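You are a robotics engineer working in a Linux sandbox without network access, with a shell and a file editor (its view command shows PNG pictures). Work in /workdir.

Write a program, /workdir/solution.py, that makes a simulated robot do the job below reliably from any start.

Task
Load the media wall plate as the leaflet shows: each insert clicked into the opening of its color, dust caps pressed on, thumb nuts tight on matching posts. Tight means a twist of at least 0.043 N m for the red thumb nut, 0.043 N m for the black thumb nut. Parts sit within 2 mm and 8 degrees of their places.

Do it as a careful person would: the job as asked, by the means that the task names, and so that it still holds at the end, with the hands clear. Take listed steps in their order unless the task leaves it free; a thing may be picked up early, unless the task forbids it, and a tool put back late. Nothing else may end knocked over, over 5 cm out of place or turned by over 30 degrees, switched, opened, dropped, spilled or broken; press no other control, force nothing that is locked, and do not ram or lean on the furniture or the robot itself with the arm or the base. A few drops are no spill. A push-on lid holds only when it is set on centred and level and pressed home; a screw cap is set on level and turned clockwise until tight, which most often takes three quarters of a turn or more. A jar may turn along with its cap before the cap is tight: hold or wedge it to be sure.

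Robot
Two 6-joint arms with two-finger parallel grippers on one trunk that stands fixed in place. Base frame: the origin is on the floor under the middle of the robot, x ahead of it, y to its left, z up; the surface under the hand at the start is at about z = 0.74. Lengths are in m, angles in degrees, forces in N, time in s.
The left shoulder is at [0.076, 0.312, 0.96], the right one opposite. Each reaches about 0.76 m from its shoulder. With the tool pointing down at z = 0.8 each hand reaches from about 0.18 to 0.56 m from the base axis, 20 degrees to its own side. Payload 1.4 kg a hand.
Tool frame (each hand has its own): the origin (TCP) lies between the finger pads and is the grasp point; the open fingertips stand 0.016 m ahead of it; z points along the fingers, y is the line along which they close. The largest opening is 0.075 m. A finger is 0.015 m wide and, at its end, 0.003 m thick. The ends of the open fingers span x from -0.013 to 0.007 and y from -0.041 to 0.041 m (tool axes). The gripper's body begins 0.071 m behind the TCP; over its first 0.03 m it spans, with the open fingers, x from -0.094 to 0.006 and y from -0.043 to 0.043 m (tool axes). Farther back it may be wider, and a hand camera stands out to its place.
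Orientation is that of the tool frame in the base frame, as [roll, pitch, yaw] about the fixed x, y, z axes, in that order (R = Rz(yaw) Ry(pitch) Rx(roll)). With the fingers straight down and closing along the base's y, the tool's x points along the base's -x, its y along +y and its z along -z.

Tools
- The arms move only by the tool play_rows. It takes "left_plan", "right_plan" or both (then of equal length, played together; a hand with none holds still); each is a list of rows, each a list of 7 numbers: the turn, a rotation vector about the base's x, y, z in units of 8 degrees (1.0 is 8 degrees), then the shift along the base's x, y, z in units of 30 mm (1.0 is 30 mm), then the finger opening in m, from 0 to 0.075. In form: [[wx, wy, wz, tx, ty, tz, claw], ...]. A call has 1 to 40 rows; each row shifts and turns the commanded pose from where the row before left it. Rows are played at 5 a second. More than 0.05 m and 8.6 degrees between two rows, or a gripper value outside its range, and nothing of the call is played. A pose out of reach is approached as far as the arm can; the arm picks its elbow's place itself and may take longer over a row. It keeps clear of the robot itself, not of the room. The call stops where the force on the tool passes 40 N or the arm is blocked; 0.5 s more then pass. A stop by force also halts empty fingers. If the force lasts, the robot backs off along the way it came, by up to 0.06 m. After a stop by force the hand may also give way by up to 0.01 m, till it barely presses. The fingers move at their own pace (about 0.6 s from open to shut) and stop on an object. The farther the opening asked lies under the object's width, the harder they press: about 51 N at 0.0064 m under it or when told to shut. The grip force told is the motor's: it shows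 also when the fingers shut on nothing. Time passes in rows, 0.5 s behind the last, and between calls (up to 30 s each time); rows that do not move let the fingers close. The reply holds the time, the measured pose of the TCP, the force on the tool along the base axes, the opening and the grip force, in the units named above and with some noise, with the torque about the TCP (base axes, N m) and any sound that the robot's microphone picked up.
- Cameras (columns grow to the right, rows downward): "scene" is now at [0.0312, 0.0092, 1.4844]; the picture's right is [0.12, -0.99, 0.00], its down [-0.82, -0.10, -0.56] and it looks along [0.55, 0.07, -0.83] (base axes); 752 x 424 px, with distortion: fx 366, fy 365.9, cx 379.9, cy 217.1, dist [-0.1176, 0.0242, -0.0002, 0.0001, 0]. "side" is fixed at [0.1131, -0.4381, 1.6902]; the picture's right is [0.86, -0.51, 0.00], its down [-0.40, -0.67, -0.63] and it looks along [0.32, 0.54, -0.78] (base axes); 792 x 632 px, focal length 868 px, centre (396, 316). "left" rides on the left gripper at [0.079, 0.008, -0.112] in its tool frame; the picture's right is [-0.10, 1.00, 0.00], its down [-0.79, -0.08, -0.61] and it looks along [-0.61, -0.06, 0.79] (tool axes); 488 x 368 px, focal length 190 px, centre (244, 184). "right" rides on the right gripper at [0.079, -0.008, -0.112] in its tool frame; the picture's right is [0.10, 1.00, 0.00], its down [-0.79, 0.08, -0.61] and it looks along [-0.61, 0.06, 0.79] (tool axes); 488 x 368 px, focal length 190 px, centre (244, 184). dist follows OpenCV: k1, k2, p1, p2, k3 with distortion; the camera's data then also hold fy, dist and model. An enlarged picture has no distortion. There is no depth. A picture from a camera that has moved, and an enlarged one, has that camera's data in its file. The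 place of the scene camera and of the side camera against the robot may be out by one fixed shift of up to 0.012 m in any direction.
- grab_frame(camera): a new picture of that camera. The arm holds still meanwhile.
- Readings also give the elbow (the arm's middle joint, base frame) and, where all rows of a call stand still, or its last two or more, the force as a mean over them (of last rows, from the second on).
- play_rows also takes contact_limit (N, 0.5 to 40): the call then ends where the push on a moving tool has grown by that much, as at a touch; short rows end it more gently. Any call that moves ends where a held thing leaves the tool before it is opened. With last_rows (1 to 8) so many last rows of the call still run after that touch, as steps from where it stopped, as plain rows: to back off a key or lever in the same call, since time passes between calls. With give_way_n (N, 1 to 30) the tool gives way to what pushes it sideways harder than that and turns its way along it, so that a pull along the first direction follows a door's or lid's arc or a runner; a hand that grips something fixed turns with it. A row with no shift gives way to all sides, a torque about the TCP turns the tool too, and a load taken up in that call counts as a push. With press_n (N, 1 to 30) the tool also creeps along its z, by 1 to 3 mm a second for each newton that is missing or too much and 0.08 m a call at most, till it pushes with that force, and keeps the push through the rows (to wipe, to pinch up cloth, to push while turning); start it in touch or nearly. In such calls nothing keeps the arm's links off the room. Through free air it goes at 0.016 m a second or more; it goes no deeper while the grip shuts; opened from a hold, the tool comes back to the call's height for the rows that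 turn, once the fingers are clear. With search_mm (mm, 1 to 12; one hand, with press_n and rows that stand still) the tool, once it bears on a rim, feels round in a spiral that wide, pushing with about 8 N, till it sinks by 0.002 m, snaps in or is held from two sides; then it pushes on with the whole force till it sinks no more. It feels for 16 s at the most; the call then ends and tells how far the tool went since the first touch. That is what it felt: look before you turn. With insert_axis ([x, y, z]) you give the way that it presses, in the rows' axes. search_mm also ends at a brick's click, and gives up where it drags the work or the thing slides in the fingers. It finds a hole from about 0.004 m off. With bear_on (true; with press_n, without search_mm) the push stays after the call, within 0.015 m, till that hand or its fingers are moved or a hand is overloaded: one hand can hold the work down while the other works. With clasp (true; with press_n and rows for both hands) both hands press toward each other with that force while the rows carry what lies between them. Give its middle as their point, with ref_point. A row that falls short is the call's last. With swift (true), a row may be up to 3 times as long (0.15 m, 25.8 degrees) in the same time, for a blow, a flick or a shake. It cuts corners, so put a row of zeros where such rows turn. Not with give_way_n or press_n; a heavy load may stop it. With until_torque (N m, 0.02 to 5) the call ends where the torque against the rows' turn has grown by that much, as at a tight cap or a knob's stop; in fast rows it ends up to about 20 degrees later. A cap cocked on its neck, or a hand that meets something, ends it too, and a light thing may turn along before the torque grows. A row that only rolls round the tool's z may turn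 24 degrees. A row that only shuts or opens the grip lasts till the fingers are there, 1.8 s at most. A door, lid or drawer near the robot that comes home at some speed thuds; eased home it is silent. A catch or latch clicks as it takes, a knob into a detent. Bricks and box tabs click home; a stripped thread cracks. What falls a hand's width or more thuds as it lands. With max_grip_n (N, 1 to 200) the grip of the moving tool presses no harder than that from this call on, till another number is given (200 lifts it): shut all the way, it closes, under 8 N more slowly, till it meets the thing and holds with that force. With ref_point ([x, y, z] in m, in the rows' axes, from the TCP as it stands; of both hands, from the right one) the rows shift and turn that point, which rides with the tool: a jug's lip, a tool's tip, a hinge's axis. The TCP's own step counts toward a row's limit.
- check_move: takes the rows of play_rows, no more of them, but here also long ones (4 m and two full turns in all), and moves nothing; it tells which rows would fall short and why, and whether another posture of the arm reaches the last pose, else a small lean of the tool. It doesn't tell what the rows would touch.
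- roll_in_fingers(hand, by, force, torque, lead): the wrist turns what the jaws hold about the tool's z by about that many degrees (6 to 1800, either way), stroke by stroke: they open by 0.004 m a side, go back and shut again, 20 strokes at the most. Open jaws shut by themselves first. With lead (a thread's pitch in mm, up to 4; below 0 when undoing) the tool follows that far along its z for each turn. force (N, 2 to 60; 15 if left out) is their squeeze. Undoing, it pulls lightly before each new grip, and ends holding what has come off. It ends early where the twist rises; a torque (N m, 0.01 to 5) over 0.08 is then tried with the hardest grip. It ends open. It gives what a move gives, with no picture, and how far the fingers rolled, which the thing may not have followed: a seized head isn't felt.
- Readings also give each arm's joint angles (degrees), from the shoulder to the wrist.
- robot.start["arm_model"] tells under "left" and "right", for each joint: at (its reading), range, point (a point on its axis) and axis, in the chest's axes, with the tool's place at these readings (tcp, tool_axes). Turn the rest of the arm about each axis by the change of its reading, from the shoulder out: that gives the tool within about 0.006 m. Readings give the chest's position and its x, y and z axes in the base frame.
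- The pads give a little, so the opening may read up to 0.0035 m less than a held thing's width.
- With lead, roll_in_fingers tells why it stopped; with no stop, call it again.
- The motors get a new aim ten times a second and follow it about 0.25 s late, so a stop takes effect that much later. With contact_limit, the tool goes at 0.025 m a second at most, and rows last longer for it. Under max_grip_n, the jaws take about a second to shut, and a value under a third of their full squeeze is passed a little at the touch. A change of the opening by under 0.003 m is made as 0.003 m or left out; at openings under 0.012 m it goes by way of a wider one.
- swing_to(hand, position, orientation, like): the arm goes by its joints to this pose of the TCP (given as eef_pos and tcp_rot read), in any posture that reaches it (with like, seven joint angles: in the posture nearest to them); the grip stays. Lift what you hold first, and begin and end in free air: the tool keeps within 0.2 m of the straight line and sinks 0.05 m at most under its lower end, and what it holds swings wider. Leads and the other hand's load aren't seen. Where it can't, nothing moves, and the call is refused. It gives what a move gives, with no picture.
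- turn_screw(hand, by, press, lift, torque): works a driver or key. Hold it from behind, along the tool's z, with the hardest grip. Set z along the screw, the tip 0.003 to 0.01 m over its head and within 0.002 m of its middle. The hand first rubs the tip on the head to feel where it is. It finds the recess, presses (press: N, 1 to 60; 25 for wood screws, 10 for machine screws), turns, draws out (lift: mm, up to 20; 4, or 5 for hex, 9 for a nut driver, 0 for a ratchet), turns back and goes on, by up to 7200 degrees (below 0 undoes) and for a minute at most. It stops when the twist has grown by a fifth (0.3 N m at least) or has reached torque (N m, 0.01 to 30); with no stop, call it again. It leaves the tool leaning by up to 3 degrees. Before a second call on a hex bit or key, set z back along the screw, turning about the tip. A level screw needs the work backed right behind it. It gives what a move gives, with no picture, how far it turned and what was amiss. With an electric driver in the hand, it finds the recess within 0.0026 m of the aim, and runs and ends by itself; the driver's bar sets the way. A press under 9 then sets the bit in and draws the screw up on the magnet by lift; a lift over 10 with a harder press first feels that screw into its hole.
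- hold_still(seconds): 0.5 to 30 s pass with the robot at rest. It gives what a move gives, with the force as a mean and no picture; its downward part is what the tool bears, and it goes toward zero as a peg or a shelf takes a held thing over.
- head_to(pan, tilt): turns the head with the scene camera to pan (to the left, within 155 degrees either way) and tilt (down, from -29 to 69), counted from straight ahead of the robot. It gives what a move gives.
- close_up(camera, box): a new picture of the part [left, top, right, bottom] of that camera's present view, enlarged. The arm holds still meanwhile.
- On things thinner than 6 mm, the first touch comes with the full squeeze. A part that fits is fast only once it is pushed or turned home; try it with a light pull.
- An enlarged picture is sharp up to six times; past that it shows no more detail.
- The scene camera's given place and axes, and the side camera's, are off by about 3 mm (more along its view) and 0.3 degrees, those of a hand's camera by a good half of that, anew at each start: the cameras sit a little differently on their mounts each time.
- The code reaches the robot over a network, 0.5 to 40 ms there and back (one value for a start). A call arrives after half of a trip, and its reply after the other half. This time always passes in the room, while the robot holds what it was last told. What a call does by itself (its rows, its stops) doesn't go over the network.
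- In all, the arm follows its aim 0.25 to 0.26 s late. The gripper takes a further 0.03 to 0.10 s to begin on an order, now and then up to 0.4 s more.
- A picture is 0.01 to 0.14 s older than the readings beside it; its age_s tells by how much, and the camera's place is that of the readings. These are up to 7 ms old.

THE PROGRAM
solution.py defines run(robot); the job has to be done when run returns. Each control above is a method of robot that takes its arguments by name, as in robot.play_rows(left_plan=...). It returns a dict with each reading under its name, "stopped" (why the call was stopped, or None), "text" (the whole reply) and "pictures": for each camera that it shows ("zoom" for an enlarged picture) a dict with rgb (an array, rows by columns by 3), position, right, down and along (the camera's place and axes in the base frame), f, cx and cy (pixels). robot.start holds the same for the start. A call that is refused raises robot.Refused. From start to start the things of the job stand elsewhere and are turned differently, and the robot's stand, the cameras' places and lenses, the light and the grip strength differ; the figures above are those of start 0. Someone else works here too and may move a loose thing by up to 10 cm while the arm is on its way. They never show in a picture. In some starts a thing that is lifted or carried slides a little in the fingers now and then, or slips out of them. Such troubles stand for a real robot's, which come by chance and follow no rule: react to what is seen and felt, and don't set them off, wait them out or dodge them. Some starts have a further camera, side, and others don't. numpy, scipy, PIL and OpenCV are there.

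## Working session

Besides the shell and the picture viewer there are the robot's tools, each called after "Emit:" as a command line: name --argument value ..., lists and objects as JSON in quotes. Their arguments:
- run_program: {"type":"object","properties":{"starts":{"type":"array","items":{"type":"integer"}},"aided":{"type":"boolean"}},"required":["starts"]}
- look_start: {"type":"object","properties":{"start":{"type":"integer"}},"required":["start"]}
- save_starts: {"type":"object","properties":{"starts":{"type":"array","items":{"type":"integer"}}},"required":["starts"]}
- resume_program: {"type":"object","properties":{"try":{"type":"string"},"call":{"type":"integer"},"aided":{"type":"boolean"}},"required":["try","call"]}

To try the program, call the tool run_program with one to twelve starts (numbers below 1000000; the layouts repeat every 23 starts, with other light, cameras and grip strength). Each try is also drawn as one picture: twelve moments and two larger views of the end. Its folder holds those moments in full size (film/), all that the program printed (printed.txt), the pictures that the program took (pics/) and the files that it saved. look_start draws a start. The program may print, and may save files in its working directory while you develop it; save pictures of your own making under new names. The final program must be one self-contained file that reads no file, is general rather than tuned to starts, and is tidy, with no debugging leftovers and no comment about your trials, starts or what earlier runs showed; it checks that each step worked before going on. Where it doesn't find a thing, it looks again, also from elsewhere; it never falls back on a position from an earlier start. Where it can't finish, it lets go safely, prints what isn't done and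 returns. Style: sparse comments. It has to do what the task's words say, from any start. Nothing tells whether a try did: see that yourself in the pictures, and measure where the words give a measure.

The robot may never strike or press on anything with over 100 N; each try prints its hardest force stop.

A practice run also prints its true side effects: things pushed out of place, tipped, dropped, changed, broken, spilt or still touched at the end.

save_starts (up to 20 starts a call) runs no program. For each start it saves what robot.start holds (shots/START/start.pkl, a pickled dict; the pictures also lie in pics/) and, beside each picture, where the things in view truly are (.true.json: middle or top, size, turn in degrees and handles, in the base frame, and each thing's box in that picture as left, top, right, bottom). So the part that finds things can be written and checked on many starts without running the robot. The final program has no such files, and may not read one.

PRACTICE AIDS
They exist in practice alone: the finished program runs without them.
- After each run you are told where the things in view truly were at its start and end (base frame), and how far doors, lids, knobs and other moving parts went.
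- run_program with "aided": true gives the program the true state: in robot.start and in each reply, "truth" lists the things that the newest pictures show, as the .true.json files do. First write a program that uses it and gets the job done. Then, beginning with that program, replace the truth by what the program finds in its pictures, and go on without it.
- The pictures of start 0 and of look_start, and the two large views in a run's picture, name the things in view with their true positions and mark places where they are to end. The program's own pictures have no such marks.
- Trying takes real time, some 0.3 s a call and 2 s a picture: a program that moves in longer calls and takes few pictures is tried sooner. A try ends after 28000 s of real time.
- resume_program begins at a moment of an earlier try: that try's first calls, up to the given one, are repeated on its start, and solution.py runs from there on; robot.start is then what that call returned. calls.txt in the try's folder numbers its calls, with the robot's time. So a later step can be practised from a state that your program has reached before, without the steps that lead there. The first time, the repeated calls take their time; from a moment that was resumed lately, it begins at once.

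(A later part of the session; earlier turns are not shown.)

```bash
cd /workdir && cat src/d_vision.py
```

```text
# ---------------------------------------------------------------- vision

# Hue and its spread (degrees), then the ranges of saturation and brightness of faces that look sideways and up.
PAINTS = {
    'red': (4, 10, (0.45, 1, 0.14, 2), (0.45, 1, 0.4, 2)),
    'orange': (22, 5, (0.62, 1, 0.25, 2), (0.5, 1, 0.4, 2)),
    'blue': (222, 12, (0.28, 1, 0.15, 0.55), (0.4, 1, 0.3, 0.72)),
    'brass': (40, 12, (0.45, 1, 0.15, 2), (0.3, 1, 0.3, 2)),
    'white': (0, 360, (0, 0.2, 0.24, 2), (0, 0.06, 0.74, 2)),
    'grey': (0, 360, (0, 0.2, 0.2, 0.45), (0, 0.09, 0.42, 0.73)),
    'black': (0, 360, (0, 0.4, 0, 0.16), (0, 0.06, 0.17, 0.43)),
    'hole': (0, 360, (0, 1, 0, 0.12), (0, 1, 0, 0.2)),
}


def within(value, low, high, soft):
    return np.exp(-(np.maximum(np.maximum(low - value, value - high), 0) / soft) ** 2)


def likeness(rgb, paint, lit=True):
    """How well white-balanced colours pass for this paint, from 0 to 1."""
    hue, spread, *ranges = PAINTS[paint]
    h, s, v = cv2.split(cv2.cvtColor(rgb.astype(np.float32), cv2.COLOR_RGB2HSV))
    doubt = 0.008 / (v + 0.02)
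    return (within(np.abs((h - hue + 180) % 360 - 180), 0, spread / 2, spread / 2 + 40 * doubt / (s + 0.05))
            * within(s, *ranges[int(lit)][:2], 0.035 + 0.1 * s + doubt) * within(v, *ranges[int(lit)][2:], 0.03 + 0.07 * v))


def camera_of(picture):
    u, _, v = np.linalg.svd(np.c_[picture['right'], picture['down'], picture['along']])
    return pose(u @ v, picture['position'])


class View:
    """A picture without distortion, with the camera's pose in the frame in which things are fitted."""

    def __init__(self, picture, camera, white=(255, 255, 255), shaded=False):
        self.rgb, self.camera, self.white, self.shaded = picture['rgb'], camera, np.float32(white), shaded
        self.f, self.centre = picture['f'], np.array([picture['cx'], picture['cy']]) - 0.5
        self.size = np.array(self.rgb.shape[1::-1])
        soft = cv2.GaussianBlur(np.sqrt(self.rgb.astype(np.float32) + 4), (0, 0), 1.0)
        grey = soft.mean(2, keepdims=True)
        soft = grey + 1.6 * (soft - grey)
        self.gx, self.gy = (cv2.Sobel(soft, cv2.CV_32F, i, 1 - i, ksize=3) / 8 for i in (1, 0))
        self.grain = float(np.median(np.sqrt((self.gx ** 2 + self.gy ** 2).mean(2))))
        self.maps = {}

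    @property
    def eye(self):
        return self.camera[:3, 3]

    def project(self, points):
        p = apply(inv(self.camera), points)
        return self.centre + self.f * p[..., :2] / np.maximum(p[..., 2:], 1e-3)

    def ray(self, uv):
        d = (np.asarray(uv, float) - self.centre) / self.f
        return np.concatenate([d, np.ones_like(d[..., :1])], -1) @ self.camera[:3, :3].T

    def on_level(self, uv, z):
        d = self.ray(uv)
        return self.eye + d * (z - self.eye[2]) / np.minimum(d[..., 2:], -1e-3)

    def scale(self, point):
        """Pixels to the metre at this point."""
        return self.f / max(apply(inv(self.camera), point)[2], 0.02)

    def inside(self, uv, border=3):
        return ((uv > border) & (uv < self.size - 1 - border)).all(-1)

    def grid(self, shrink):
        return np.stack(np.meshgrid(*(np.arange(0, n, shrink) for n in self.size)), -1)

    def crop(self, point, width, scale):
        """The part of the picture about a point, with so many pixels to the metre at most."""
        half, uv = width / 2 * self.scale(point), np.clip(self.project(point), 8, self.size - 8)
        low, high = np.maximum(uv - half, 0).astype(int), np.minimum(uv + half, self.size).astype(int)
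        k = min(1.0, scale / self.scale(point))
        rgb = cv2.resize(self.rgb[low[1]:high[1], low[0]:high[0]], None, fx=k, fy=k, interpolation=cv2.INTER_AREA)
        cx, cy = (self.centre + 0.5 - low) * k
        return View({'rgb': rgb, 'f': self.f * k, 'cx': cx, 'cy': cy}, self.camera, self.white, self.shaded)

    def colour(self, points):
        u, v = np.clip(np.round(self.project(points)), 0, self.size - 1).astype(int).T
        return np.median(self.rgb[v, u], axis=0)

    def painted(self, paint, lit=True):
        if (paint, lit) not in self.maps:
            rgb = self.rgb / self.white
            rgb = cv2.GaussianBlur(np.where(self.rgb > 248, rgb.max(2, keepdims=True), rgb), (0, 0), 1.0)
            self.maps[paint, lit] = np.max([likeness(gain * rgb, paint, lit) for gain in (1, 1.5, 2.2, 3.2)[:1 + self.shaded * (2 + lit)]], axis=0)
        return self.maps[paint, lit]

    def corners(self, mask, blur):
        """How much sharp edges of several directions gather about each pixel."""
        square = (self.gx ** 2 + self.gy ** 2).mean(2)
        weight = mask * square / (square ** 2 + 0.4 ** 4)
        xx, xy, yy = (cv2.GaussianBlur(np.float32(weight * (a * b).mean(2)), (0, 0), blur)
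                      for a, b in ((self.gx, self.gx), (self.gx, self.gy), (self.gy, self.gy)))
        return np.sqrt(np.maximum((xx + yy) / 2 - np.hypot((xx - yy) / 2, xy), 0))

    def covered(self, outlines, grow=1):
        """Mask of the pixels within these outlines."""
        mask = np.zeros(self.rgb.shape[:2], np.uint8)
        for points in outlines:
            if apply(inv(self.camera), points)[:, 2].min() > 0.02:
                cv2.fillConvexPoly(mask, cv2.convexHull(np.round(self.project(points)).astype(np.int32)), 1)
        return cv2.dilate(mask, np.ones((2 * grow + 1,) * 2, np.uint8)) > 0

    def traced(self, placed):
        """Mask of the pixels on the edges of these models."""
        mask = np.zeros(self.rgb.shape[:2], np.uint8)
        for model, T in placed:
            _, uv, normal = self.outline(model, T)
            along = normal[:, ::-1] * [1, -1] * 0.6 * model.step * self.scale(T[:3, 3])
            cv2.polylines(mask, np.round(np.stack([uv - along, uv + along], 1)).astype(np.int32), False, 1, 2)
        return mask > 0

    def outline(self, model, T, others=(), crop=True):
        """The model's edge samples in view: their numbers, pixels and normals."""
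        i = model.edges_seen(apply(inv(T), self.eye))
        points = apply(T, model.at[i])
        uv = self.project(points)
        way = self.project(points + 1e-4 * model.way[i] @ T[:3, :3].T) - uv
        length = np.linalg.norm(way, axis=1)
        depth = apply(inv(self.camera), points)[:, 2]
        keep = (depth > 0.02) & (length * depth > 0.15e-4 * self.f) & in_sight(points, self.eye, others)
        if crop:
            keep &= self.inside(uv)
        return i[keep], uv[keep], way[keep, ::-1] * [1, -1] / length[keep, None]

    def surface(self, model, T, others=()):
        """The model's face samples in view: their pixels, paints, whether they face up, and their areas (mm²)."""
        i, facing = model.spots_seen(apply(inv(T), self.eye))
        points = apply(T, model.spot[i])
        keep = in_sight(points, self.eye, others)
        i, area = i[keep], facing[keep] * (1000 * model.spacing) ** 2
        return self.project(points[keep]), model.spot_paint[i], model.spot_normal[i] @ T[2, :3] > 0.75, area

    def contrast(self, uv, normal, offsets):
        """How much the picture looks like an edge at these offsets across each sample, from 0 to 1, and the slope."""
        along = normal[:, ::-1] * [1, -1]
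        gx = gy = 0
        for t in (-2, 0, 2):
            at = ((uv + t * along)[:, None] + offsets[None, :, None] * normal[:, None]).astype(np.float32)
            gx = gx + cv2.remap(self.gx, at, None, cv2.INTER_LINEAR) / 3
            gy = gy + cv2.remap(self.gy, at, None, cv2.INTER_LINEAR) / 3
        n = normal[:, None, None]
        across = ((gx * n[..., 0] + gy * n[..., 1]) ** 2).mean(2)
        aside = ((gx * n[..., 1] - gy * n[..., 0]) ** 2).mean(2)
        clean = np.maximum(across - 3 * aside, 0)
        return clean / (clean + (0.07 + 1.5 * self.grain) ** 2 + 3 * aside), np.sqrt(across)

    def crests(self, uv, normal, reach):
        offsets = np.arange(-reach - 1, reach + 2.0)
        worth, slope = self.contrast(uv, normal, offsets)
        a, b, c = slope[:, :-2], slope[:, 1:-1], slope[:, 2:]
        near = cv2.dilate(slope, np.ones((1, 7), np.uint8))[:, 1:-1]
        worth = np.where((b >= a) & (b > c), worth[:, 1:-1] * np.minimum(1, 2.5 * b / (near + 1e-6)) ** 2, 0)
        return offsets[1:-1] + 0.5 * (a - c) / np.minimum(a - 2 * b + c, -1e-6) * (worth > 0), worth

    def matches(self, model, T, others=(), slack=1.0, taken=None):
        """For each edge sample in view, how well the picture bears it out."""
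        i, uv, normal = self.outline(model, T, others)
        if len(i) < 8:
            return np.zeros(0)
        place, worth = self.crests(uv, normal, int(2 * slack + 1))
        found = (worth * np.exp(-0.5 * (place / slack) ** 2)).max(1)
        return found if taken is None else np.where(taken[tuple(np.round(uv[:, ::-1]).astype(int).T)], np.minimum(found, 0.25), found)

    def agreement(self, model, T, others=(), slack=1.0):
        found = self.matches(model, T, others, slack)
        return float(found.sum() / max(len(found), 25))

    def evidence(self, model, T, others, taken=None):
        """The weight of the edges and colours that speak for this pose, less those against it."""
        taken = np.zeros(self.rgb.shape[:2], bool) if taken is None else taken
        uv, paint, lit, area = self.surface(model, T, others)
        total, inside = 0.0, self.inside(uv, 0)
        u, v = np.round(uv[inside]).astype(int).T
        for key in set(zip(paint, lit)):
            mine = ((paint == key[0]) & (lit == key[1]))[inside]
            total += area[inside][mine] @ self.vote(key, taken)[v[mine], u[mine]]
        return total + (self.matches(model, T, others, max(1.0, self.scale(T[:3, 3]) / 3500), taken) - 0.25).sum()

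    def vote(self, key, taken):
        like = self.painted(*key)
        return np.where(taken, np.minimum(like - 0.7, 0), like - 0.6) * (0.4 if key[1] else 0.25)

    def pulls(self, model, T, others, width):
        """For each edge sample, how a turn and a shift of the model move it, and the edges found across it."""
        i, uv, normal = self.outline(model, T, others)
        if len(i) < 12:
            return None
        M = inv(self.camera) @ T
        p = apply(M, model.at[i])
        pull = np.c_[normal, -(normal * p[:, :2]).sum(1) / p[:, 2]] * (self.f / p[:, 2:]) @ M[:3, :3]
        return np.c_[np.cross(model.at[i], pull), pull], *self.crests(uv, normal, width)

    def coarse(self, shrink):
        """Maps of the edges that run in each of eight directions."""
        if shrink not in self.maps:
            layers = []
            for a in np.arange(8) * np.pi / 8:
                across = ((self.gx * np.cos(a) + self.gy * np.sin(a)) ** 2).mean(2)
                aside = ((self.gx * np.sin(a) - self.gy * np.cos(a)) ** 2).mean(2)
                clean = np.maximum(across - 4 * aside, 0).astype(np.float32)
                edge = np.sqrt(clean / (clean + np.float32(0.15 + 2 * self.grain) ** 2))
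                edge = cv2.dilate(cv2.blur(edge, (3, 3)), np.ones((shrink | 1,) * 2, np.uint8))
                layers.append(cv2.GaussianBlur(edge, (0, 0), 0.6 * shrink)[::shrink, ::shrink])
            self.maps[shrink] = np.array(layers) - 0.6 * np.mean(layers, axis=0)
        return self.maps[shrink]

    def edge_terms(self, model, T, others=(), most=140):
        """A template of the model's edges: layer, pixel and weight of each term."""
        _, uv, normal = self.outline(model, T, others, crop=False)
        seen = np.flatnonzero(self.inside(uv, -20))
        pick = seen[np.linspace(0, len(seen) - 1, min(most, len(seen))).astype(int)]
        bins = np.round(np.arctan2(normal[pick, 1], normal[pick, 0]) * 8 / np.pi).astype(int) % 8
        return bins, uv[pick], np.full(len(pick), len(seen) / max(len(pick), 1))

    def swung(self, T, point, shift):
        """The pose turned about the camera so that the point moves by this shift in the picture."""
        a, b = unit(point - self.eye), unit(self.ray(self.project(point) + shift))
        return pose(rot(np.cross(a, b), between(a, b)), self.eye) @ pose(None, -self.eye) @ T


class Slider:
    """Finds the shift at which a template gathers the most from a stack of maps."""

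    def __init__(self, layers, shrink, reach, drag=0.0):
        self.shrink, self.r = shrink, int(np.ceil(reach / shrink))
        square = np.linspace(-1, 1, 2 * self.r + 1) ** 2
        self.worth = 1 - drag * (square + square[:, None])
        padded = np.pad(np.float32(layers), ((0, 0), *[(2 * self.r + 1,) * 2] * 2))
        self.windows = np.lib.stride_tricks.sliding_window_view(padded, (2 * self.r + 1,) * 2, (1, 2))

    def best(self, layer, uv, weight):
        u, v = np.clip(np.round(uv / self.shrink).astype(int) + self.r + 1, 0, np.array(self.windows.shape[2:0:-1]) - 1).T
        total = np.tensordot(np.float32(weight), self.windows[layer, v, u], 1) * self.worth
        row, column = np.unravel_index(total.argmax(), total.shape)
        return float(total.max()), (np.array([column, row]) - self.r) * self.shrink


def spread_of(turn, shift):
    return np.diag(np.r_[np.radians(np.ones(3) * turn), np.ones(3) * shift / 1000] ** 2)


def fit(views, model, T, spread, others=(), reach=8, about=None):
    """Pull the model onto the edges. spread is the covariance of its turn and shift from the expected pose."""
    about = T if about is None else about
    axes = np.kron(np.eye(2), about[:3, :3])
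    prior = axes.T @ np.linalg.inv(spread) @ axes
    for width in [w for w in (24, 16, 10, 6, 4) if w <= reach] + [3, 2]:
        found = [p for p in (view.pulls(model, T, others, width) for view in views) if p]
        off, step = inv(about) @ T, np.zeros(6)
        off = np.r_[rotvec(off[:3, :3]), off[:3, 3]]
        for sigma in np.maximum(np.array([0.6, 0.45, 0.35, 0.3]) * width, 0.7):
            A, b = prior.copy(), -prior @ off
            for J, place, worth in found:
                w = worth * np.exp(-0.5 * ((place - (J @ step)[:, None]) / sigma) ** 2)
                total = w.sum(1)
                weight = total / (total + 0.25) / max(sigma, 1.0) ** 2 * min(1.0, 40 / len(J))
                A += J.T @ (J * weight[:, None])
                b += J.T @ (weight * (w * place).sum(1) / (total + 1e-9))
            step = np.linalg.solve(A, b)
        T = T @ twist(step)
    return T


def locate(view, model, T, reach, spread, others=(), turns=(0,), scales=(1,)):
    """Find a thing whose picture is out by up to reach pixels. Gives how well it agrees, and its pose."""
    middle, slider, found = T[:3, 3], Slider(view.coarse(4), 4, reach, 0.1), []
    for turn, scale in itertools.product(turns, scales):
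        H = pose(rot(middle - view.eye, turn) @ T[:3, :3], view.eye + (middle - view.eye) * scale)
        terms = view.edge_terms(model, H, others)
        total, shift = slider.best(*terms)
        found.append((total / max(terms[2].sum(), 1), view.swung(H, H[:3, 3], shift)))
    fits = []
    for _, H in sorted(found, key=lambda f: -f[0])[:3]:
        for width in (16, 4):
            H = fit([view], model, H, spread, others, width)
        fits.append((view.agreement(model, H, others), H))
    return max(fits, key=lambda f: f[0])


def zoom(robot, name, lens, camera, point, width):
    """An enlarged picture that is about this wide at the point."""
    p = apply(inv(camera), point)
    size = np.array(lens['rgb'].shape[1::-1], float)
    x = p[:2] / max(p[2], 0.02)
    if lens.get('dist') is not None:
        x = x * (1 + lens['dist'][0] * (x @ x) + lens['dist'][1] * (x @ x) ** 2)
    half = size / 2 * np.clip(width * lens['f'] / max(p[2], 0.02) / size[0], 1 / 6, 1)
    middle = np.clip(np.array([lens['cx'], lens['cy']]) + lens['f'] * x, half, size - half)
    area = [int(round(v)) for v in (*(middle - half), *(middle + half))]
    return robot.close_up(camera=name, box=area)['pictures']['zoom']
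```

```bash
cd /workdir && cat src/e_arm.py src/f_world.py
```

```text
# ---------------------------------------------------------------- arms

STIFFNESS = np.array([80, 80, 80, 10, 10, 10.0])
SHOULDER = np.eye(6)[1]
OPEN = 0.075


class Trouble(Exception):
    """A step did not go as planned."""


def gap_of(A, B):
    """Turn (degrees) and shift (mm) from A to B, in A's axes."""
    D = inv(A) @ B
    return np.r_[np.degrees(rotvec(D[:3, :3])), 1000 * D[:3, 3]]


class Arm:
    """One arm, driven in joint angles so that friction and softness can be allowed for."""

    def __init__(self, robot, hand):
        self.robot, self.hand, self.side, self.clicked = robot, hand, side_of(hand), False
        self.read(robot.hold_still(seconds=0.5))
        self.aim, self.claw, self.in_step, self.parked = self.q, OPEN, False, False
        self.lens, self.white = robot.grab_frame(camera=hand)['pictures'][hand], (255, 255, 255)
        self.mount = self.rated_mount = inv(self.read_pose) @ camera_of(self.lens)
        self.offsets, self.base = np.zeros(6), np.zeros(3)
        self.lag = np.array([[0.4, 1.4, 1, 1, 1, 0.7], [-0.4, -1.4, -1, -1, -1, -0.7]])
        self.part = self.held = None

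    def read(self, reply):
        h, self.reply = self.hand, reply
        R = Rotation.from_euler('xyz', reply[h + '_tcp_rot'], degrees=True).as_matrix()
        self.read_pose = pose(R, reply[h + '_eef_pos'])
        self.q = solve_arm(h, self.read_pose)[0]
        self.gap, self.torque = reply[h + '_finger_gap'], np.array(reply[h + '_torque'])
        self.clicked |= 'snap' in reply['text'] or 'click' in reply['text']
        check_time(reply)  #dbg
        self.force = np.array(reply.get(h + '_mean force', reply[h + '_ft_force']))  #dbg

    def tool(self, q=None):
        return shifted(arm_frames(self.hand, (self.q if q is None else q) + self.offsets)[1], self.base)

    def body(self):
        return [(hand_model(round(1000 * self.gap)), self.tool())]

    def solve(self, T):
        T = np.array(T)
        T[..., :3, 3] -= self.base
        q, reach, _ = solve_arm(self.hand, T)
        q = q - self.offsets
        return q, reach, np.minimum(q - LOW, HIGH - q).min(-1)

    def joints(self, T):
        return np.clip(self.solve(T)[0], LOW + [0, 0, 18, 0, 0, 0], HIGH)

    def jacobian(self, q, point):
        """Shift of a point that rides with the tool, and the tool's turn, for each radian of each joint."""
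        T = self.tool(q)
        moved = [self.tool(q + d) @ inv(T) for d in np.eye(6) * 0.01]
        return np.array([np.r_[apply(D, point) - point, rotvec(D[:3, :3])] for D in moved]).T / np.radians(0.01)

    def arc(self, point):
        """The way along which the shoulder alone raises a point, for each metre of height."""
        way = self.jacobian(self.q, point)[:3, 1]
        return way / way[2]

    def look(self, point, width):
        camera = self.tool() @ self.mount
        return View(zoom(self.robot, self.hand, self.lens, camera, point, width), camera, self.white, shaded=True)

    def swing(self, q):
        """Go by the robot's own joint move, after which the motors' aims are known exactly."""
        T = arm_frames(self.hand, q)[1]
        turn = Rotation.from_matrix(T[:3, :3]).as_euler('xyz', degrees=True)
        self.robot.swing_to(hand=self.hand, position=T[:3, 3].tolist(), orientation=turn.tolist(), like=np.insert(q, 2, 0).tolist())
        self.aim, self.in_step = q, True
        self.play([q] * 2)

    def play(self, aims, **options):
        """Send the motors through these joint angles."""
        path, pace = [self.aim], 3 if options.get('swift') else 1
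        for q in aims:
            A, B, last = arm_frames(self.hand, path[-1])[1], arm_frames(self.hand, q)[1], path[-1]
            n = 1 + int(max(np.linalg.norm(B[:3, 3] - A[:3, 3]) / 0.04, angle(B @ inv(A)) / 7, np.abs(q - last).max() / 9) / pace)
            path += [last + (q - last) * (i + 1) / n for i in range(n)]
        poses = [arm_frames(self.hand, q)[1] for q in path]
        rows = [[*(np.degrees(rotvec(B[:3, :3] @ A[:3, :3].T)) / 8).tolist(), *((B[:3, 3] - A[:3, 3]) / 0.03).tolist(), float(self.claw)]
                for A, B in zip(poses, poses[1:])]
        for i in range(0, len(rows), 40):
            self.read(self.robot.play_rows(**{self.hand + '_plan': rows[i:i + 40]}, **options))
            if extra(self.reply): say('      >', *extra(self.reply))  #dbg
            if self.reply['stopped']:
                self.aim, self.in_step = self.q, False
                raise Trouble(self.reply['stopped'])
        self.aim = path[-1]

    def follow(self, path, still=1, learn=True):
        """Bring the joints along this path; each motor's aim leads by what its friction takes."""
        before, last, lead, aims = self.q, self.q, np.clip(self.aim - self.q, self.lag[1], self.lag[0]), []
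        for q in path:
            moving = np.abs(q - last) > 0.04
            lead = np.where(moving, np.where(q > last, self.lag[0], self.lag[1]), lead)
            last = np.where(moving, q, last)
            aims.append(q + lead)
        self.play(aims + aims[-1:] * still)
        for way in range(2 * learn):
            moved = (lead == self.lag[way]) & (np.abs(self.q - before) > 0.6)
            self.lag[way] += 0.5 * moved * np.clip(self.aim - self.q - self.lag[way], -0.6, 0.6)

    def line(self, T, step=0.012, **options):
        A = self.tool()
        n = 1 + int(max(np.linalg.norm(T[:3, 3] - A[:3, 3]) / step, angle(T @ inv(A)) / 5))
        self.follow(self.joints([blend(A, T, (i + 1) / n) for i in range(n)]), **options)

    def settle(self, T, point, within=0.0005, up=0.0015, turn=1.5, rounds=4):
        """Bring a point that rides with the tool to its place, taking up small errors in the wrist.

        An error in height is counted along the arc on which the shoulder would lower the point."""
        local, push = apply(inv(T), point), np.zeros(6)
        weigh = np.diag(1 / np.r_[within, within, up, np.full(3, np.radians(turn))])
        weigh[:2, 2] = -self.arc(point)[:2] / within
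        for _ in range(rounds):
            now = self.tool()
            error = weigh @ np.r_[point - apply(now, local), rotvec(T[:3, :3] @ now[:3, :3].T)]
            if np.abs(error).max() < 1:
                return
            J = weigh @ self.jacobian(self.q, apply(now, local)) * np.radians(1)
            choices = []
            for free in itertools.product((0, 1), repeat=6):
                step = np.linalg.solve((J * free).T @ (J * free) + 0.03 * np.eye(6), (J * free).T @ error)
                scatter = (J * free * [0.15, 0.25, 0.25, 0.15, 0.15, 0.15]) ** 2
                choices.append((((error - J @ step) ** 2).sum() + 0.5 * scatter.sum() + 0.03 * step @ step, step))
            step, before = min(choices, key=lambda c: c[0])[1], self.q
            self.follow([self.q + step + np.where(push * step > 0, push, 0)] * 2, still=0, learn=False)
            stuck = (np.abs(step) > 0.04) & (np.abs(self.q - before) < np.minimum(0.08, 0.4 * np.abs(step)))
            push = stuck * (np.where(push * step > 0, push, 0) + 0.15 * np.sign(step))

    def load(self, q, point, force):
        """How far the motors' aims must lead for the tool to bear on a point with this force."""
        return np.degrees(force @ self.jacobian(q, point)[:3] / STIFFNESS)

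    def skid(self, point):
        """The level way in which a point slips when the wrist gives under it."""
        wrist = self.jacobian(self.q, point)[:3, 3:]
        return unit(wrist @ wrist[2] * [1, 1, 0])

    def brace(self, point):
        """Set the aims within the joints' friction so that a light touch from below moves none of them."""
        spare = (self.lag[0] - self.lag[1]) / 5
        aim = self.q + self.lag.mean(0) + np.clip(self.load(self.q, point, -2 * Z), -spare, spare)
        self.play([np.where(SHOULDER, self.aim, aim)])

    def sink(self, depth, point):
        """Lower a point by the shoulder alone, so that the other joints stay where they were set. A light touch ends it."""
        goal = self.q[1] - np.degrees(depth / self.jacobian(self.q, point)[2, 1])
        aim = self.aim + SHOULDER * max(self.q[1] + self.lag[0, 1] - 0.5 - self.aim[1], 0)
        while goal - self.q[1] > 0.08 and aim[1] - self.q[1] < self.lag[0, 1] + 0.8:
            last, aim = aim, aim + SHOULDER * np.clip(0.8 * (goal - self.q[1]), 0.15, 0.6)
            self.play([(last + aim) / 2, aim])

    def stir(self, point, growth, drop):
        """Bear lightly on a point and push it round in a widening spiral, till it drops by so much or strays."""
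        q, local = self.q, apply(inv(self.tool()), point)
        rest = q + np.where(SHOULDER, self.lag[0], self.lag.mean(0))
        for first in range(0, int(20 / growth), 7):
            forces = [(1 + growth * i / 6) * rot(Z, 60 * i) @ X - 2.5 * Z for i in range(first, first + 7)]
            self.play([rest + self.load(q, point, force) for force in forces])
            moved = apply(self.tool(), local) - point
            say('     stir %.1f' % np.linalg.norm(forces[-1][:2]), np.round(1000 * np.r_[moved @ self.skid(point), moved @ np.cross(Z, self.skid(point)), moved[2]], 1))  #dbg
            if moved[2] < -drop or np.linalg.norm(moved[:2]) > 0.005:
                break
        self.play([rest + self.load(q, point, -force * Z) for force in (3, 6, 6, 3)])
        self.play([self.q + self.lag.mean(0)])

    def grip(self, opening, force=None):
        self.claw = float(np.clip(opening, 0, OPEN))
        self.play([self.aim], **({'max_grip_n': force} if force else {}))

    def find_fingers(self):
        """Correct the camera's place on the gripper by where it sees the open fingers."""
        tool, wire = self.tool(), finger_outline(1000 * OPEN)
        view = self.look(tool[:3, 3], 0.135)
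        fits = [locate(view, wire, tool @ pose(None, self.mount[:3, 2] * d), 16, spread_of(0.2, 2)) for d in (-0.003, 0, 0.003)]
        score, T = max(fits, key=lambda f: f[0])
        say('fingers', self.hand, round(score, 2), gap_of(tool, T))  #dbg
        if score > 0.3:
            self.mount = self.rated_mount = shifted(self.mount, -apply(inv(tool), T[:3, 3]))

    def calibrate(self, sightings):
        """Fit the joints' offsets to pairs of joint readings and true poses of the hand's camera."""
        def mount(x):
            return self.rated_mount @ twist(np.r_[np.radians(x[9:12]), x[12:] / 1000])

        def misfit(x):
            gaps = [gap_of(shifted(arm_frames(self.hand, q + x[:6])[1], x[6:9] / 1000) @ mount(x), C) for q, C in sightings]
            return np.r_[np.ravel(np.array(gaps) * [4, 4, 4, 1, 1, 1]), x / np.repeat([2, 2, 5, 0.15, 0.3], 3)]

        x = least_squares(misfit, np.zeros(15), loss='soft_l1', f_scale=2).x
        self.offsets, self.base, self.mount = x[:6], x[6:9] / 1000, mount(x)
        self.residual = np.abs(misfit(x)[:-15].reshape(-1, 6)).max(0) / [4, 4, 4, 1, 1, 1]  #dbg


# ---------------------------------------------------------------- what lies where

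LEVELS = (TABLE, TABLE + 0.009, BOARD_TOP, RACK_TOP, PLATE_TOP)
AKIN = ({'red', 'orange'}, {'orange', 'brass'}, {'white', 'grey'}, {'grey', 'black', 'hole'})
UPRIGHT, UPSIDE_DOWN, ON_X, ON_Y = np.eye(3), rot(X, 180), rot(Y, -90), rot(X, 90)


def best_view(views, point):
    return max(views, key=lambda v: min(*v.project(point), *(v.size - v.project(point))))


class Part:
    """A loose part. home gives the thing that it goes on and its seat there."""

    def __init__(self, kind, paint, model, home):
        self.kind, self.paint, self.model, self.home = kind, paint, model, home
        self.name = kind if kind == 'dust cap' else f'{paint} {kind}'
        self.is_nut, self.is_cap = kind == 'thumb nut', kind == 'dust cap'
        self.is_insert = not (self.is_nut or self.is_cap)
        self.has_rods = any(s.paint == 'brass' for s in model.solids)
        self.rests = [ON_X] + [ON_Y] * (not self.is_nut) + [UPRIGHT, UPSIDE_DOWN] * (not self.has_rods)
        # Its heights over the seat where it meets the rim, and under which it has surely entered.
        self.rim = 0.012 if self.is_nut else 0.008 if self.is_cap else 0.009
        self.entered = 0.009 if self.is_nut else 0.0072 if kind == 'data jack' else 0.006
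        self.spins = np.array([pose(rot(Z, a)) for a in range(0, 360, 15 if self.is_nut else 180)])
        self.flip = pose(UPSIDE_DOWN, 2 * model.middle)
        self.pose, self.seated, self.last_seen, self.not_at = None, False, None, []
        self.odds, self.presses = 0.0, 0

    def grips(self):
        """The ways to hold the part: the line of closing, the point between the pads, and that point in the tool frame."""
        waist = self.model.middle if self.is_cap else Z * (0.012 if self.paint == 'grey' else 0.009 if self.is_insert else 0.008)
        sides = [(axis, waist, PAD + 0.0015 * Z * self.is_cap) for axis in ((X,) if self.is_nut else (X, Y))]
        return sides + [(axis, self.model.middle, PAD - [0.0005, 0, 0.0015]) for axis in (Z, -Z) if self.is_insert]

    def middle(self, T=None):
        return apply(self.pose if T is None else T, self.model.middle)

    def resting(self, R, x, y, level):
        """The pose in which the part's middle is over x, y and its lowest point on the level."""
        x, y = np.array([x, y]) - (R @ self.model.middle)[:2]
        return pose(R, (x, y, level - (self.model.points @ R[2]).min()))

    def weigh_ends(self, view, T, others):
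        """Add what this view tells to the odds that the part's open end is where T has it."""
        if not self.is_insert:
            for sign, H in ((1, T), (-1, T @ self.flip)):
                self.odds += sign * view.evidence(self.model, fit([view], self.model, H, spread_of(1.5, 1), others, 4), others)

    def likelier(self, T):
        """T, turned end for end if the odds are against it."""
        T, self.odds = T if self.odds >= 0 else T @ self.flip, abs(self.odds)
        return T

    def turns(self, rest, step=15):
        span = 360 if abs(rest[2, 2]) < 0.5 else step if self.is_nut else 180
        return [rot(Z, yaw) @ rest for yaw in range(0, span, step)]


def leaflet_parts():
    """The parts in the order of the leaflet's steps, within a step the far row first."""
    kinds = (('data jack', 'blue', jack_model('blue')), ('data jack', 'orange', jack_model('orange')),
             ('coax coupler', 'white', coax_model()), ('video coupler', 'grey', coupler_model()),
             ('speaker post', 'red', post_model('red')), ('speaker post', 'black', post_model('black')))
    inserts = {c: Part(kind, c, model, (None, pose(None, np.r_[OPENINGS[c], 0] / 1000))) for kind, c, model in kinds}
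    top = pose(None, (0, 0, 0.014))
    caps = [Part('dust cap', 'white', cap_model(), (inserts[c], top)) for c in ('blue', 'orange')]
    return [*inserts.values(), *caps, *(Part('thumb nut', c, nut_model(c), (inserts[c], top)) for c in ('red', 'black'))]


class World:
    def __init__(self):
        self.holder_model, self.board_model, self.leaflet_model = holder_model(), board_model(), leaflet_model()
        self.holder, self.boards, self.leaflet, self.parts = None, [], None, leaflet_parts()

    def fixtures(self):
        placed = [(self.holder_model, self.holder), (self.leaflet_model, self.leaflet), *((self.board_model, T) for T in self.boards)]
        return [(model, T) for model, T in placed if T is not None]

    def loose(self, but=None):
        return [(p.model, p.pose) for p in self.parts if p is not but and p.pose is not None]

    def others(self, but=None):
        return self.fixtures() + self.loose(but)

    def seat(self, part):
        base, place = part.home
        return (self.holder if base is None else self.seat(base)) @ place

    def started(self, part):
        """Whether the part stands in its seat, if not yet home."""
        off = inv(self.seat(part)) @ part.pose
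        return bool(np.linalg.norm(off[:2, 3]) < 0.003 and abs(off[2, 3]) < part.entered + 0.0005 and between(off[:3, 2], Z) < 10)

    def move_holder(self, T):
        self.holder = T
        for part in self.parts:
            part.pose = self.seat(part) if part.seated else part.pose

    def scan(self, view, model, z, xs, count):
        """The best places in the overview for a large thing whose long side faces the robot."""
        slider, found, fits = Slider(view.coarse(2), 2, 0.085 * view.scale((0.5, 0, z))), [], []
        for x, y, yaw in itertools.product(xs, np.arange(-0.42, 0.5, 0.15), range(-130, -49, 5)):
            T = pose(rot(Z, yaw), (x, y, z))
            layer, uv, weight = view.edge_terms(model, T)
            total, shift = slider.best(layer, uv, weight)
            found.append((total / len(model.at), pose(T[:3, :3], view.on_level(view.project(T[:3, 3]) + shift, z))))
        for _, T in sorted(found, key=lambda f: -f[0]):
            if len(fits) < count + 2 and all(np.linalg.norm(T[:3, 3] - H[:3, 3]) > 0.02 for _, H in fits):
                for width in (6, 4):
                    T = fit([view], model, T, spread_of((0.1, 0.1, 4), np.array([8, 8, 0.5])), (), width)
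                fits.append((view.agreement(model, T), T))
        chosen = []
        for score, T in sorted(fits, key=lambda f: -f[0]):
            if score > 0.33 and all(np.linalg.norm(T[:3, 3] - H[:3, 3]) > 0.1 for H in chosen):
                chosen.append(T)
        return chosen[:count]

    def white(self, view, holder):
        """What a white top face looks like in this view, judged by the plate."""
        points = [(x, y, 0) for x in (-0.068, -0.023, 0.023, 0.068) for y in (-0.02, 0, 0.02)]
        label = np.array([(x, np.sign(OPENINGS['grey'][1]) * 0.0386, 0) for x in (-0.006, 0, 0.006)])
        return np.float32(np.maximum(view.colour(apply(holder, points)) / [0.84, 0.81, 0.72], view.colour(apply(holder, label)) / [0.73, 0.76, 0.78]))

    def settled(self, part, T):
        """The pose set down on the top face that is just under it, and level where it nearly is."""
        if any(np.linalg.norm(part.middle(T) - part.middle(S)) < 0.008 and between(T[:3, 2], Z) < 20 for S in self.sockets(part)):
            return T
        R, low = T[:3, :3], apply(T, part.model.points)[:, 2].min()
        if part.is_nut:
            R = R @ rot(Z, np.degrees(np.arctan2(R[2, 1], R[2, 0]))) if abs(R[2, 2]) < 0.99 else R
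        up = R[:, np.abs(R[2]).argmax()] * np.sign(R[2, np.abs(R[2]).argmax()])
        if between(up, Z) < 6:
            R = rot(np.cross(up, Z), between(up, Z)) @ R
        for level in (TABLE, BOARD_TOP):
            if abs(low - level) < 0.004:
                return part.resting(R, *part.middle(T)[:2], level)
        return pose(R, T[:3, 3])

    def is_top(self, points):
        """Which of these points lie on a free top face."""
        below, above = (clearance(points + [0, 0, dz], self.fixtures()) for dz in (-0.002, 0.002))
        return ((below < 0.001) | (points[..., 2] < TABLE + 0.001)) & (above > 0)

    def taken(self, view, part):
        """The pixels that other things account for."""
        own = set(part.model.spot_paint)
        akin = own.union(*(paints for paints in AKIN if paints & own))
        marks = [apply(T, o) for model, T in self.fixtures() for o in model.outlines]
        marks += [apply(T, s.points) for model, T in self.loose(part) for s in model.solids if s.paint in akin]
        mask = view.covered(marks + [apply(T, model.points) for model, T in self.fixtures() if model is self.leaflet_model])
        if part.paint in ('black', 'grey'):
            plate, *rest = (apply(self.holder, s.points) for s in self.holder_model.solids)
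            mask |= view.covered(rest) & ~view.covered([plate])
        return mask | view.traced(self.others(part))

    def sockets(self, part):
        """The places made for the part: the racks' pockets and its own seat."""
        pockets = [T @ pose(None, (x, 0.033, 0.024)) for T in self.boards for x in (-0.05, 0, 0.05)] if part.is_insert else []
        ready = part.home[0] is None or part.home[0].seated
        return pockets + [shifted(self.seat(part), [0, 0, dz]) for dz in (0, 0.006) if ready]

    def blobs(self, view, part, count):
        """Where corners and colour hint at the part: points above the table, each with a rank."""
        mm = view.scale(view.on_level(view.size / 2, TABLE)) / 1000
        free = ~self.taken(view, part)
        like = cv2.GaussianBlur(view.painted(part.paint) * free, (0, 0), 4 * mm)
        rank = view.corners(free, 4.5 * mm) * np.sqrt(np.minimum(like, 0.35))
        rank[view.covered([apply(self.holder, self.holder_model.points)])] *= 0.5
        v, u = np.nonzero((rank == cv2.dilate(rank, np.ones((int(22 * mm) | 1,) * 2, np.uint8))) & (rank > 0.01))
        points = view.on_level(np.c_[u, v], TABLE + 0.018)
        homes = np.array([T[:3, 3] for T in self.boards + [self.holder]] + [part.last_seen] * (part.last_seen is not None))
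        away = np.linalg.norm(points[:, None] - homes, axis=2).min(1)
        rank = rank[v, u] * within(away, 0, 0.14, 0.15) * view.inside(np.c_[u, v], 6 * mm)
        return [(rank[i], points[i]) for i in np.argsort(-rank)[:count]]

    def guesses(self, view, part, point):
        """Ways in which the part may rest about this point's line of sight: kind of rest, turn, place and level."""
        ring = np.array([[np.cos(a), np.sin(a), 0] for a in np.arange(16) * np.pi / 8])
        for level in LEVELS:
            x, y, _ = view.on_level(view.project(point), level + 0.01)
            if self.is_top(np.array([x, y, level]) + np.vstack([0.004 * ring, 0.014 * ring])).any():
                leans = [np.eye(3)]
                ledge = self.is_top(np.array([x, y, BOARD_TOP]) + 0.02 * ring)
                if level == TABLE and 0 < ledge.sum() < 12:
                    leans.append(rot(np.cross(ring[ledge].sum(0), Z), 20 if part.is_insert else 35))
                for (i, lean), (j, rest) in itertools.product(enumerate(leans), enumerate(part.rests)):
                    for R in part.turns(rest):
                        yield (i, j, level), lean @ R, (x, y), level

    def can_rest(self, part, T, level, leaning, slack):
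        gap = clearance(apply(T, part.model.at[::3]), self.others(part)).min()
        under = np.array([*part.middle(T)[:2], level]) + slack * np.array([X, Y, -X, -Y])
        return gap > -slack and (gap < slack if leaning else self.is_top(under).any())

    def recognise(self, view, part, point, blind=(), reach=0.014, slack=0.003):
        """The poses that best explain the picture about this point, each with its evidence, the best first."""
        model, others = part.model, self.others(part) + list(blind)
        small, fine = view.crop(point, 0.11, 1700), view.crop(point, 0.11, 4500)
        top = small.on_level(small.grid(2), TABLE + 0.021)
        seen = in_sight(top.reshape(-1, 3), view.eye, [o for o in self.fixtures() + list(blind)]).reshape(top.shape[:2])
        keys, taken = [(paint, lit) for paint in sorted(set(model.spot_paint)) for lit in (False, True)], self.taken(small, part)
        votes = np.array([cv2.blur(np.float32(small.vote(key, taken)), (2, 2))[::2, ::2] for key in keys])
        layers = np.concatenate([(small.coarse(2) - 0.15) * ~taken[::2, ::2], votes])
        sliders, kinds = [Slider(layers * mask, 2, reach * small.scale(point)) for mask in (seen, 1)], {}
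        for kind, R, place, level in self.guesses(view, part, point):
            T = part.resting(R, *place, level)
            uv, paint, lit, area = small.surface(model, T)
            faces = 8 + 2 * np.searchsorted([k[0] for k in keys[::2]], paint) + lit, uv, area
            total, shift = sliders[level > BOARD_TOP].best(*map(np.concatenate, zip(small.edge_terms(model, T, most=90), faces)))
            middle = small.on_level(small.project(part.middle(T)) + shift, part.middle(T)[2])
            kinds.setdefault(kind, []).append((total, shifted(T, middle - part.middle(T)), kind))
        starts = []
        for found in kinds.values():
            found.sort(key=lambda f: -f[0])
            starts += itertools.islice((f for f in found[:8] if self.can_rest(part, f[1], f[2][2], f[2][0], slack + 0.002)), 2)
        starts = [(T, *kind[::2]) for _, T, kind in sorted(starts, key=lambda f: -f[0])[:8]]
        known = self.sockets(part) + [part.pose] * (part.pose is not None)
        starts += [(T, False, None) for T in known if np.linalg.norm(fine.project(part.middle(T)) - fine.project(point)) < 0.02 * fine.scale(point)]
        results, taken = [], self.taken(fine, part)
        for T, leaning, level in starts:
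            spread = spread_of((8, 8, 10) if leaning else (1.5, 1.5, 10), np.array([4, 4, 300 * slack])) if level else spread_of(3, 400 * slack)
            T = fit([fine], model, fit([small], model, T, spread, others, 4), spread, others, 4, T)
            if level is None or self.can_rest(part, T, level, leaning, slack):
                results.append((fine.evidence(model, T, others, taken) - 8 * leaning - 15 * (level not in (None, TABLE, BOARD_TOP)), T))
        return sorted(results, key=lambda r: -r[0])

    def in_socket(self, views, part, blind=()):
        others, found = self.others(part) + list(blind), [(0, None)]
        for T in self.sockets(part):
            view = best_view(views, part.middle(T)).crop(part.middle(T), 0.07, 4500)
            T = fit([view], part.model, T, spread_of(2, 1.2), others, 4)
            found.append((view.evidence(part.model, T, others, self.taken(view, part)), T))
        return max(found, key=lambda f: f[0])

    def search(self, views, part, blind=()):
        """The evidence and pose of the best candidate for the part in these views."""
        found, tried = [self.in_socket(views, part, blind)], []
        for _, point in sorted((blob for view in views for blob in self.blobs(view, part, 8)), key=lambda b: -b[0]):
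            if len(tried) < 8 and max(f[0] for f in found) < 80 and all(np.linalg.norm(point - p) > 0.012 for p in tried + part.not_at):
                tried.append(point)
                found += self.recognise(best_view(views, point), part, point, blind)[:1]
        return max(found, key=lambda f: f[0])

    def find_parts(self, views, parts):
        """Place these parts afresh; those that stand out best come first and account for their pixels."""
        for part in parts:
            part.pose = None
        for part in parts:
            evidence, T = self.in_socket(views, part)
            part.pose = T if evidence > 35 else None
        for part in sorted(parts, key=lambda p: (p.paint == 'grey', not p.is_insert, not p.has_rods)):
            if part.pose is None:
                evidence, T = self.search(views, part)
                part.pose = self.settled(part, T) if evidence > 18 else None
```

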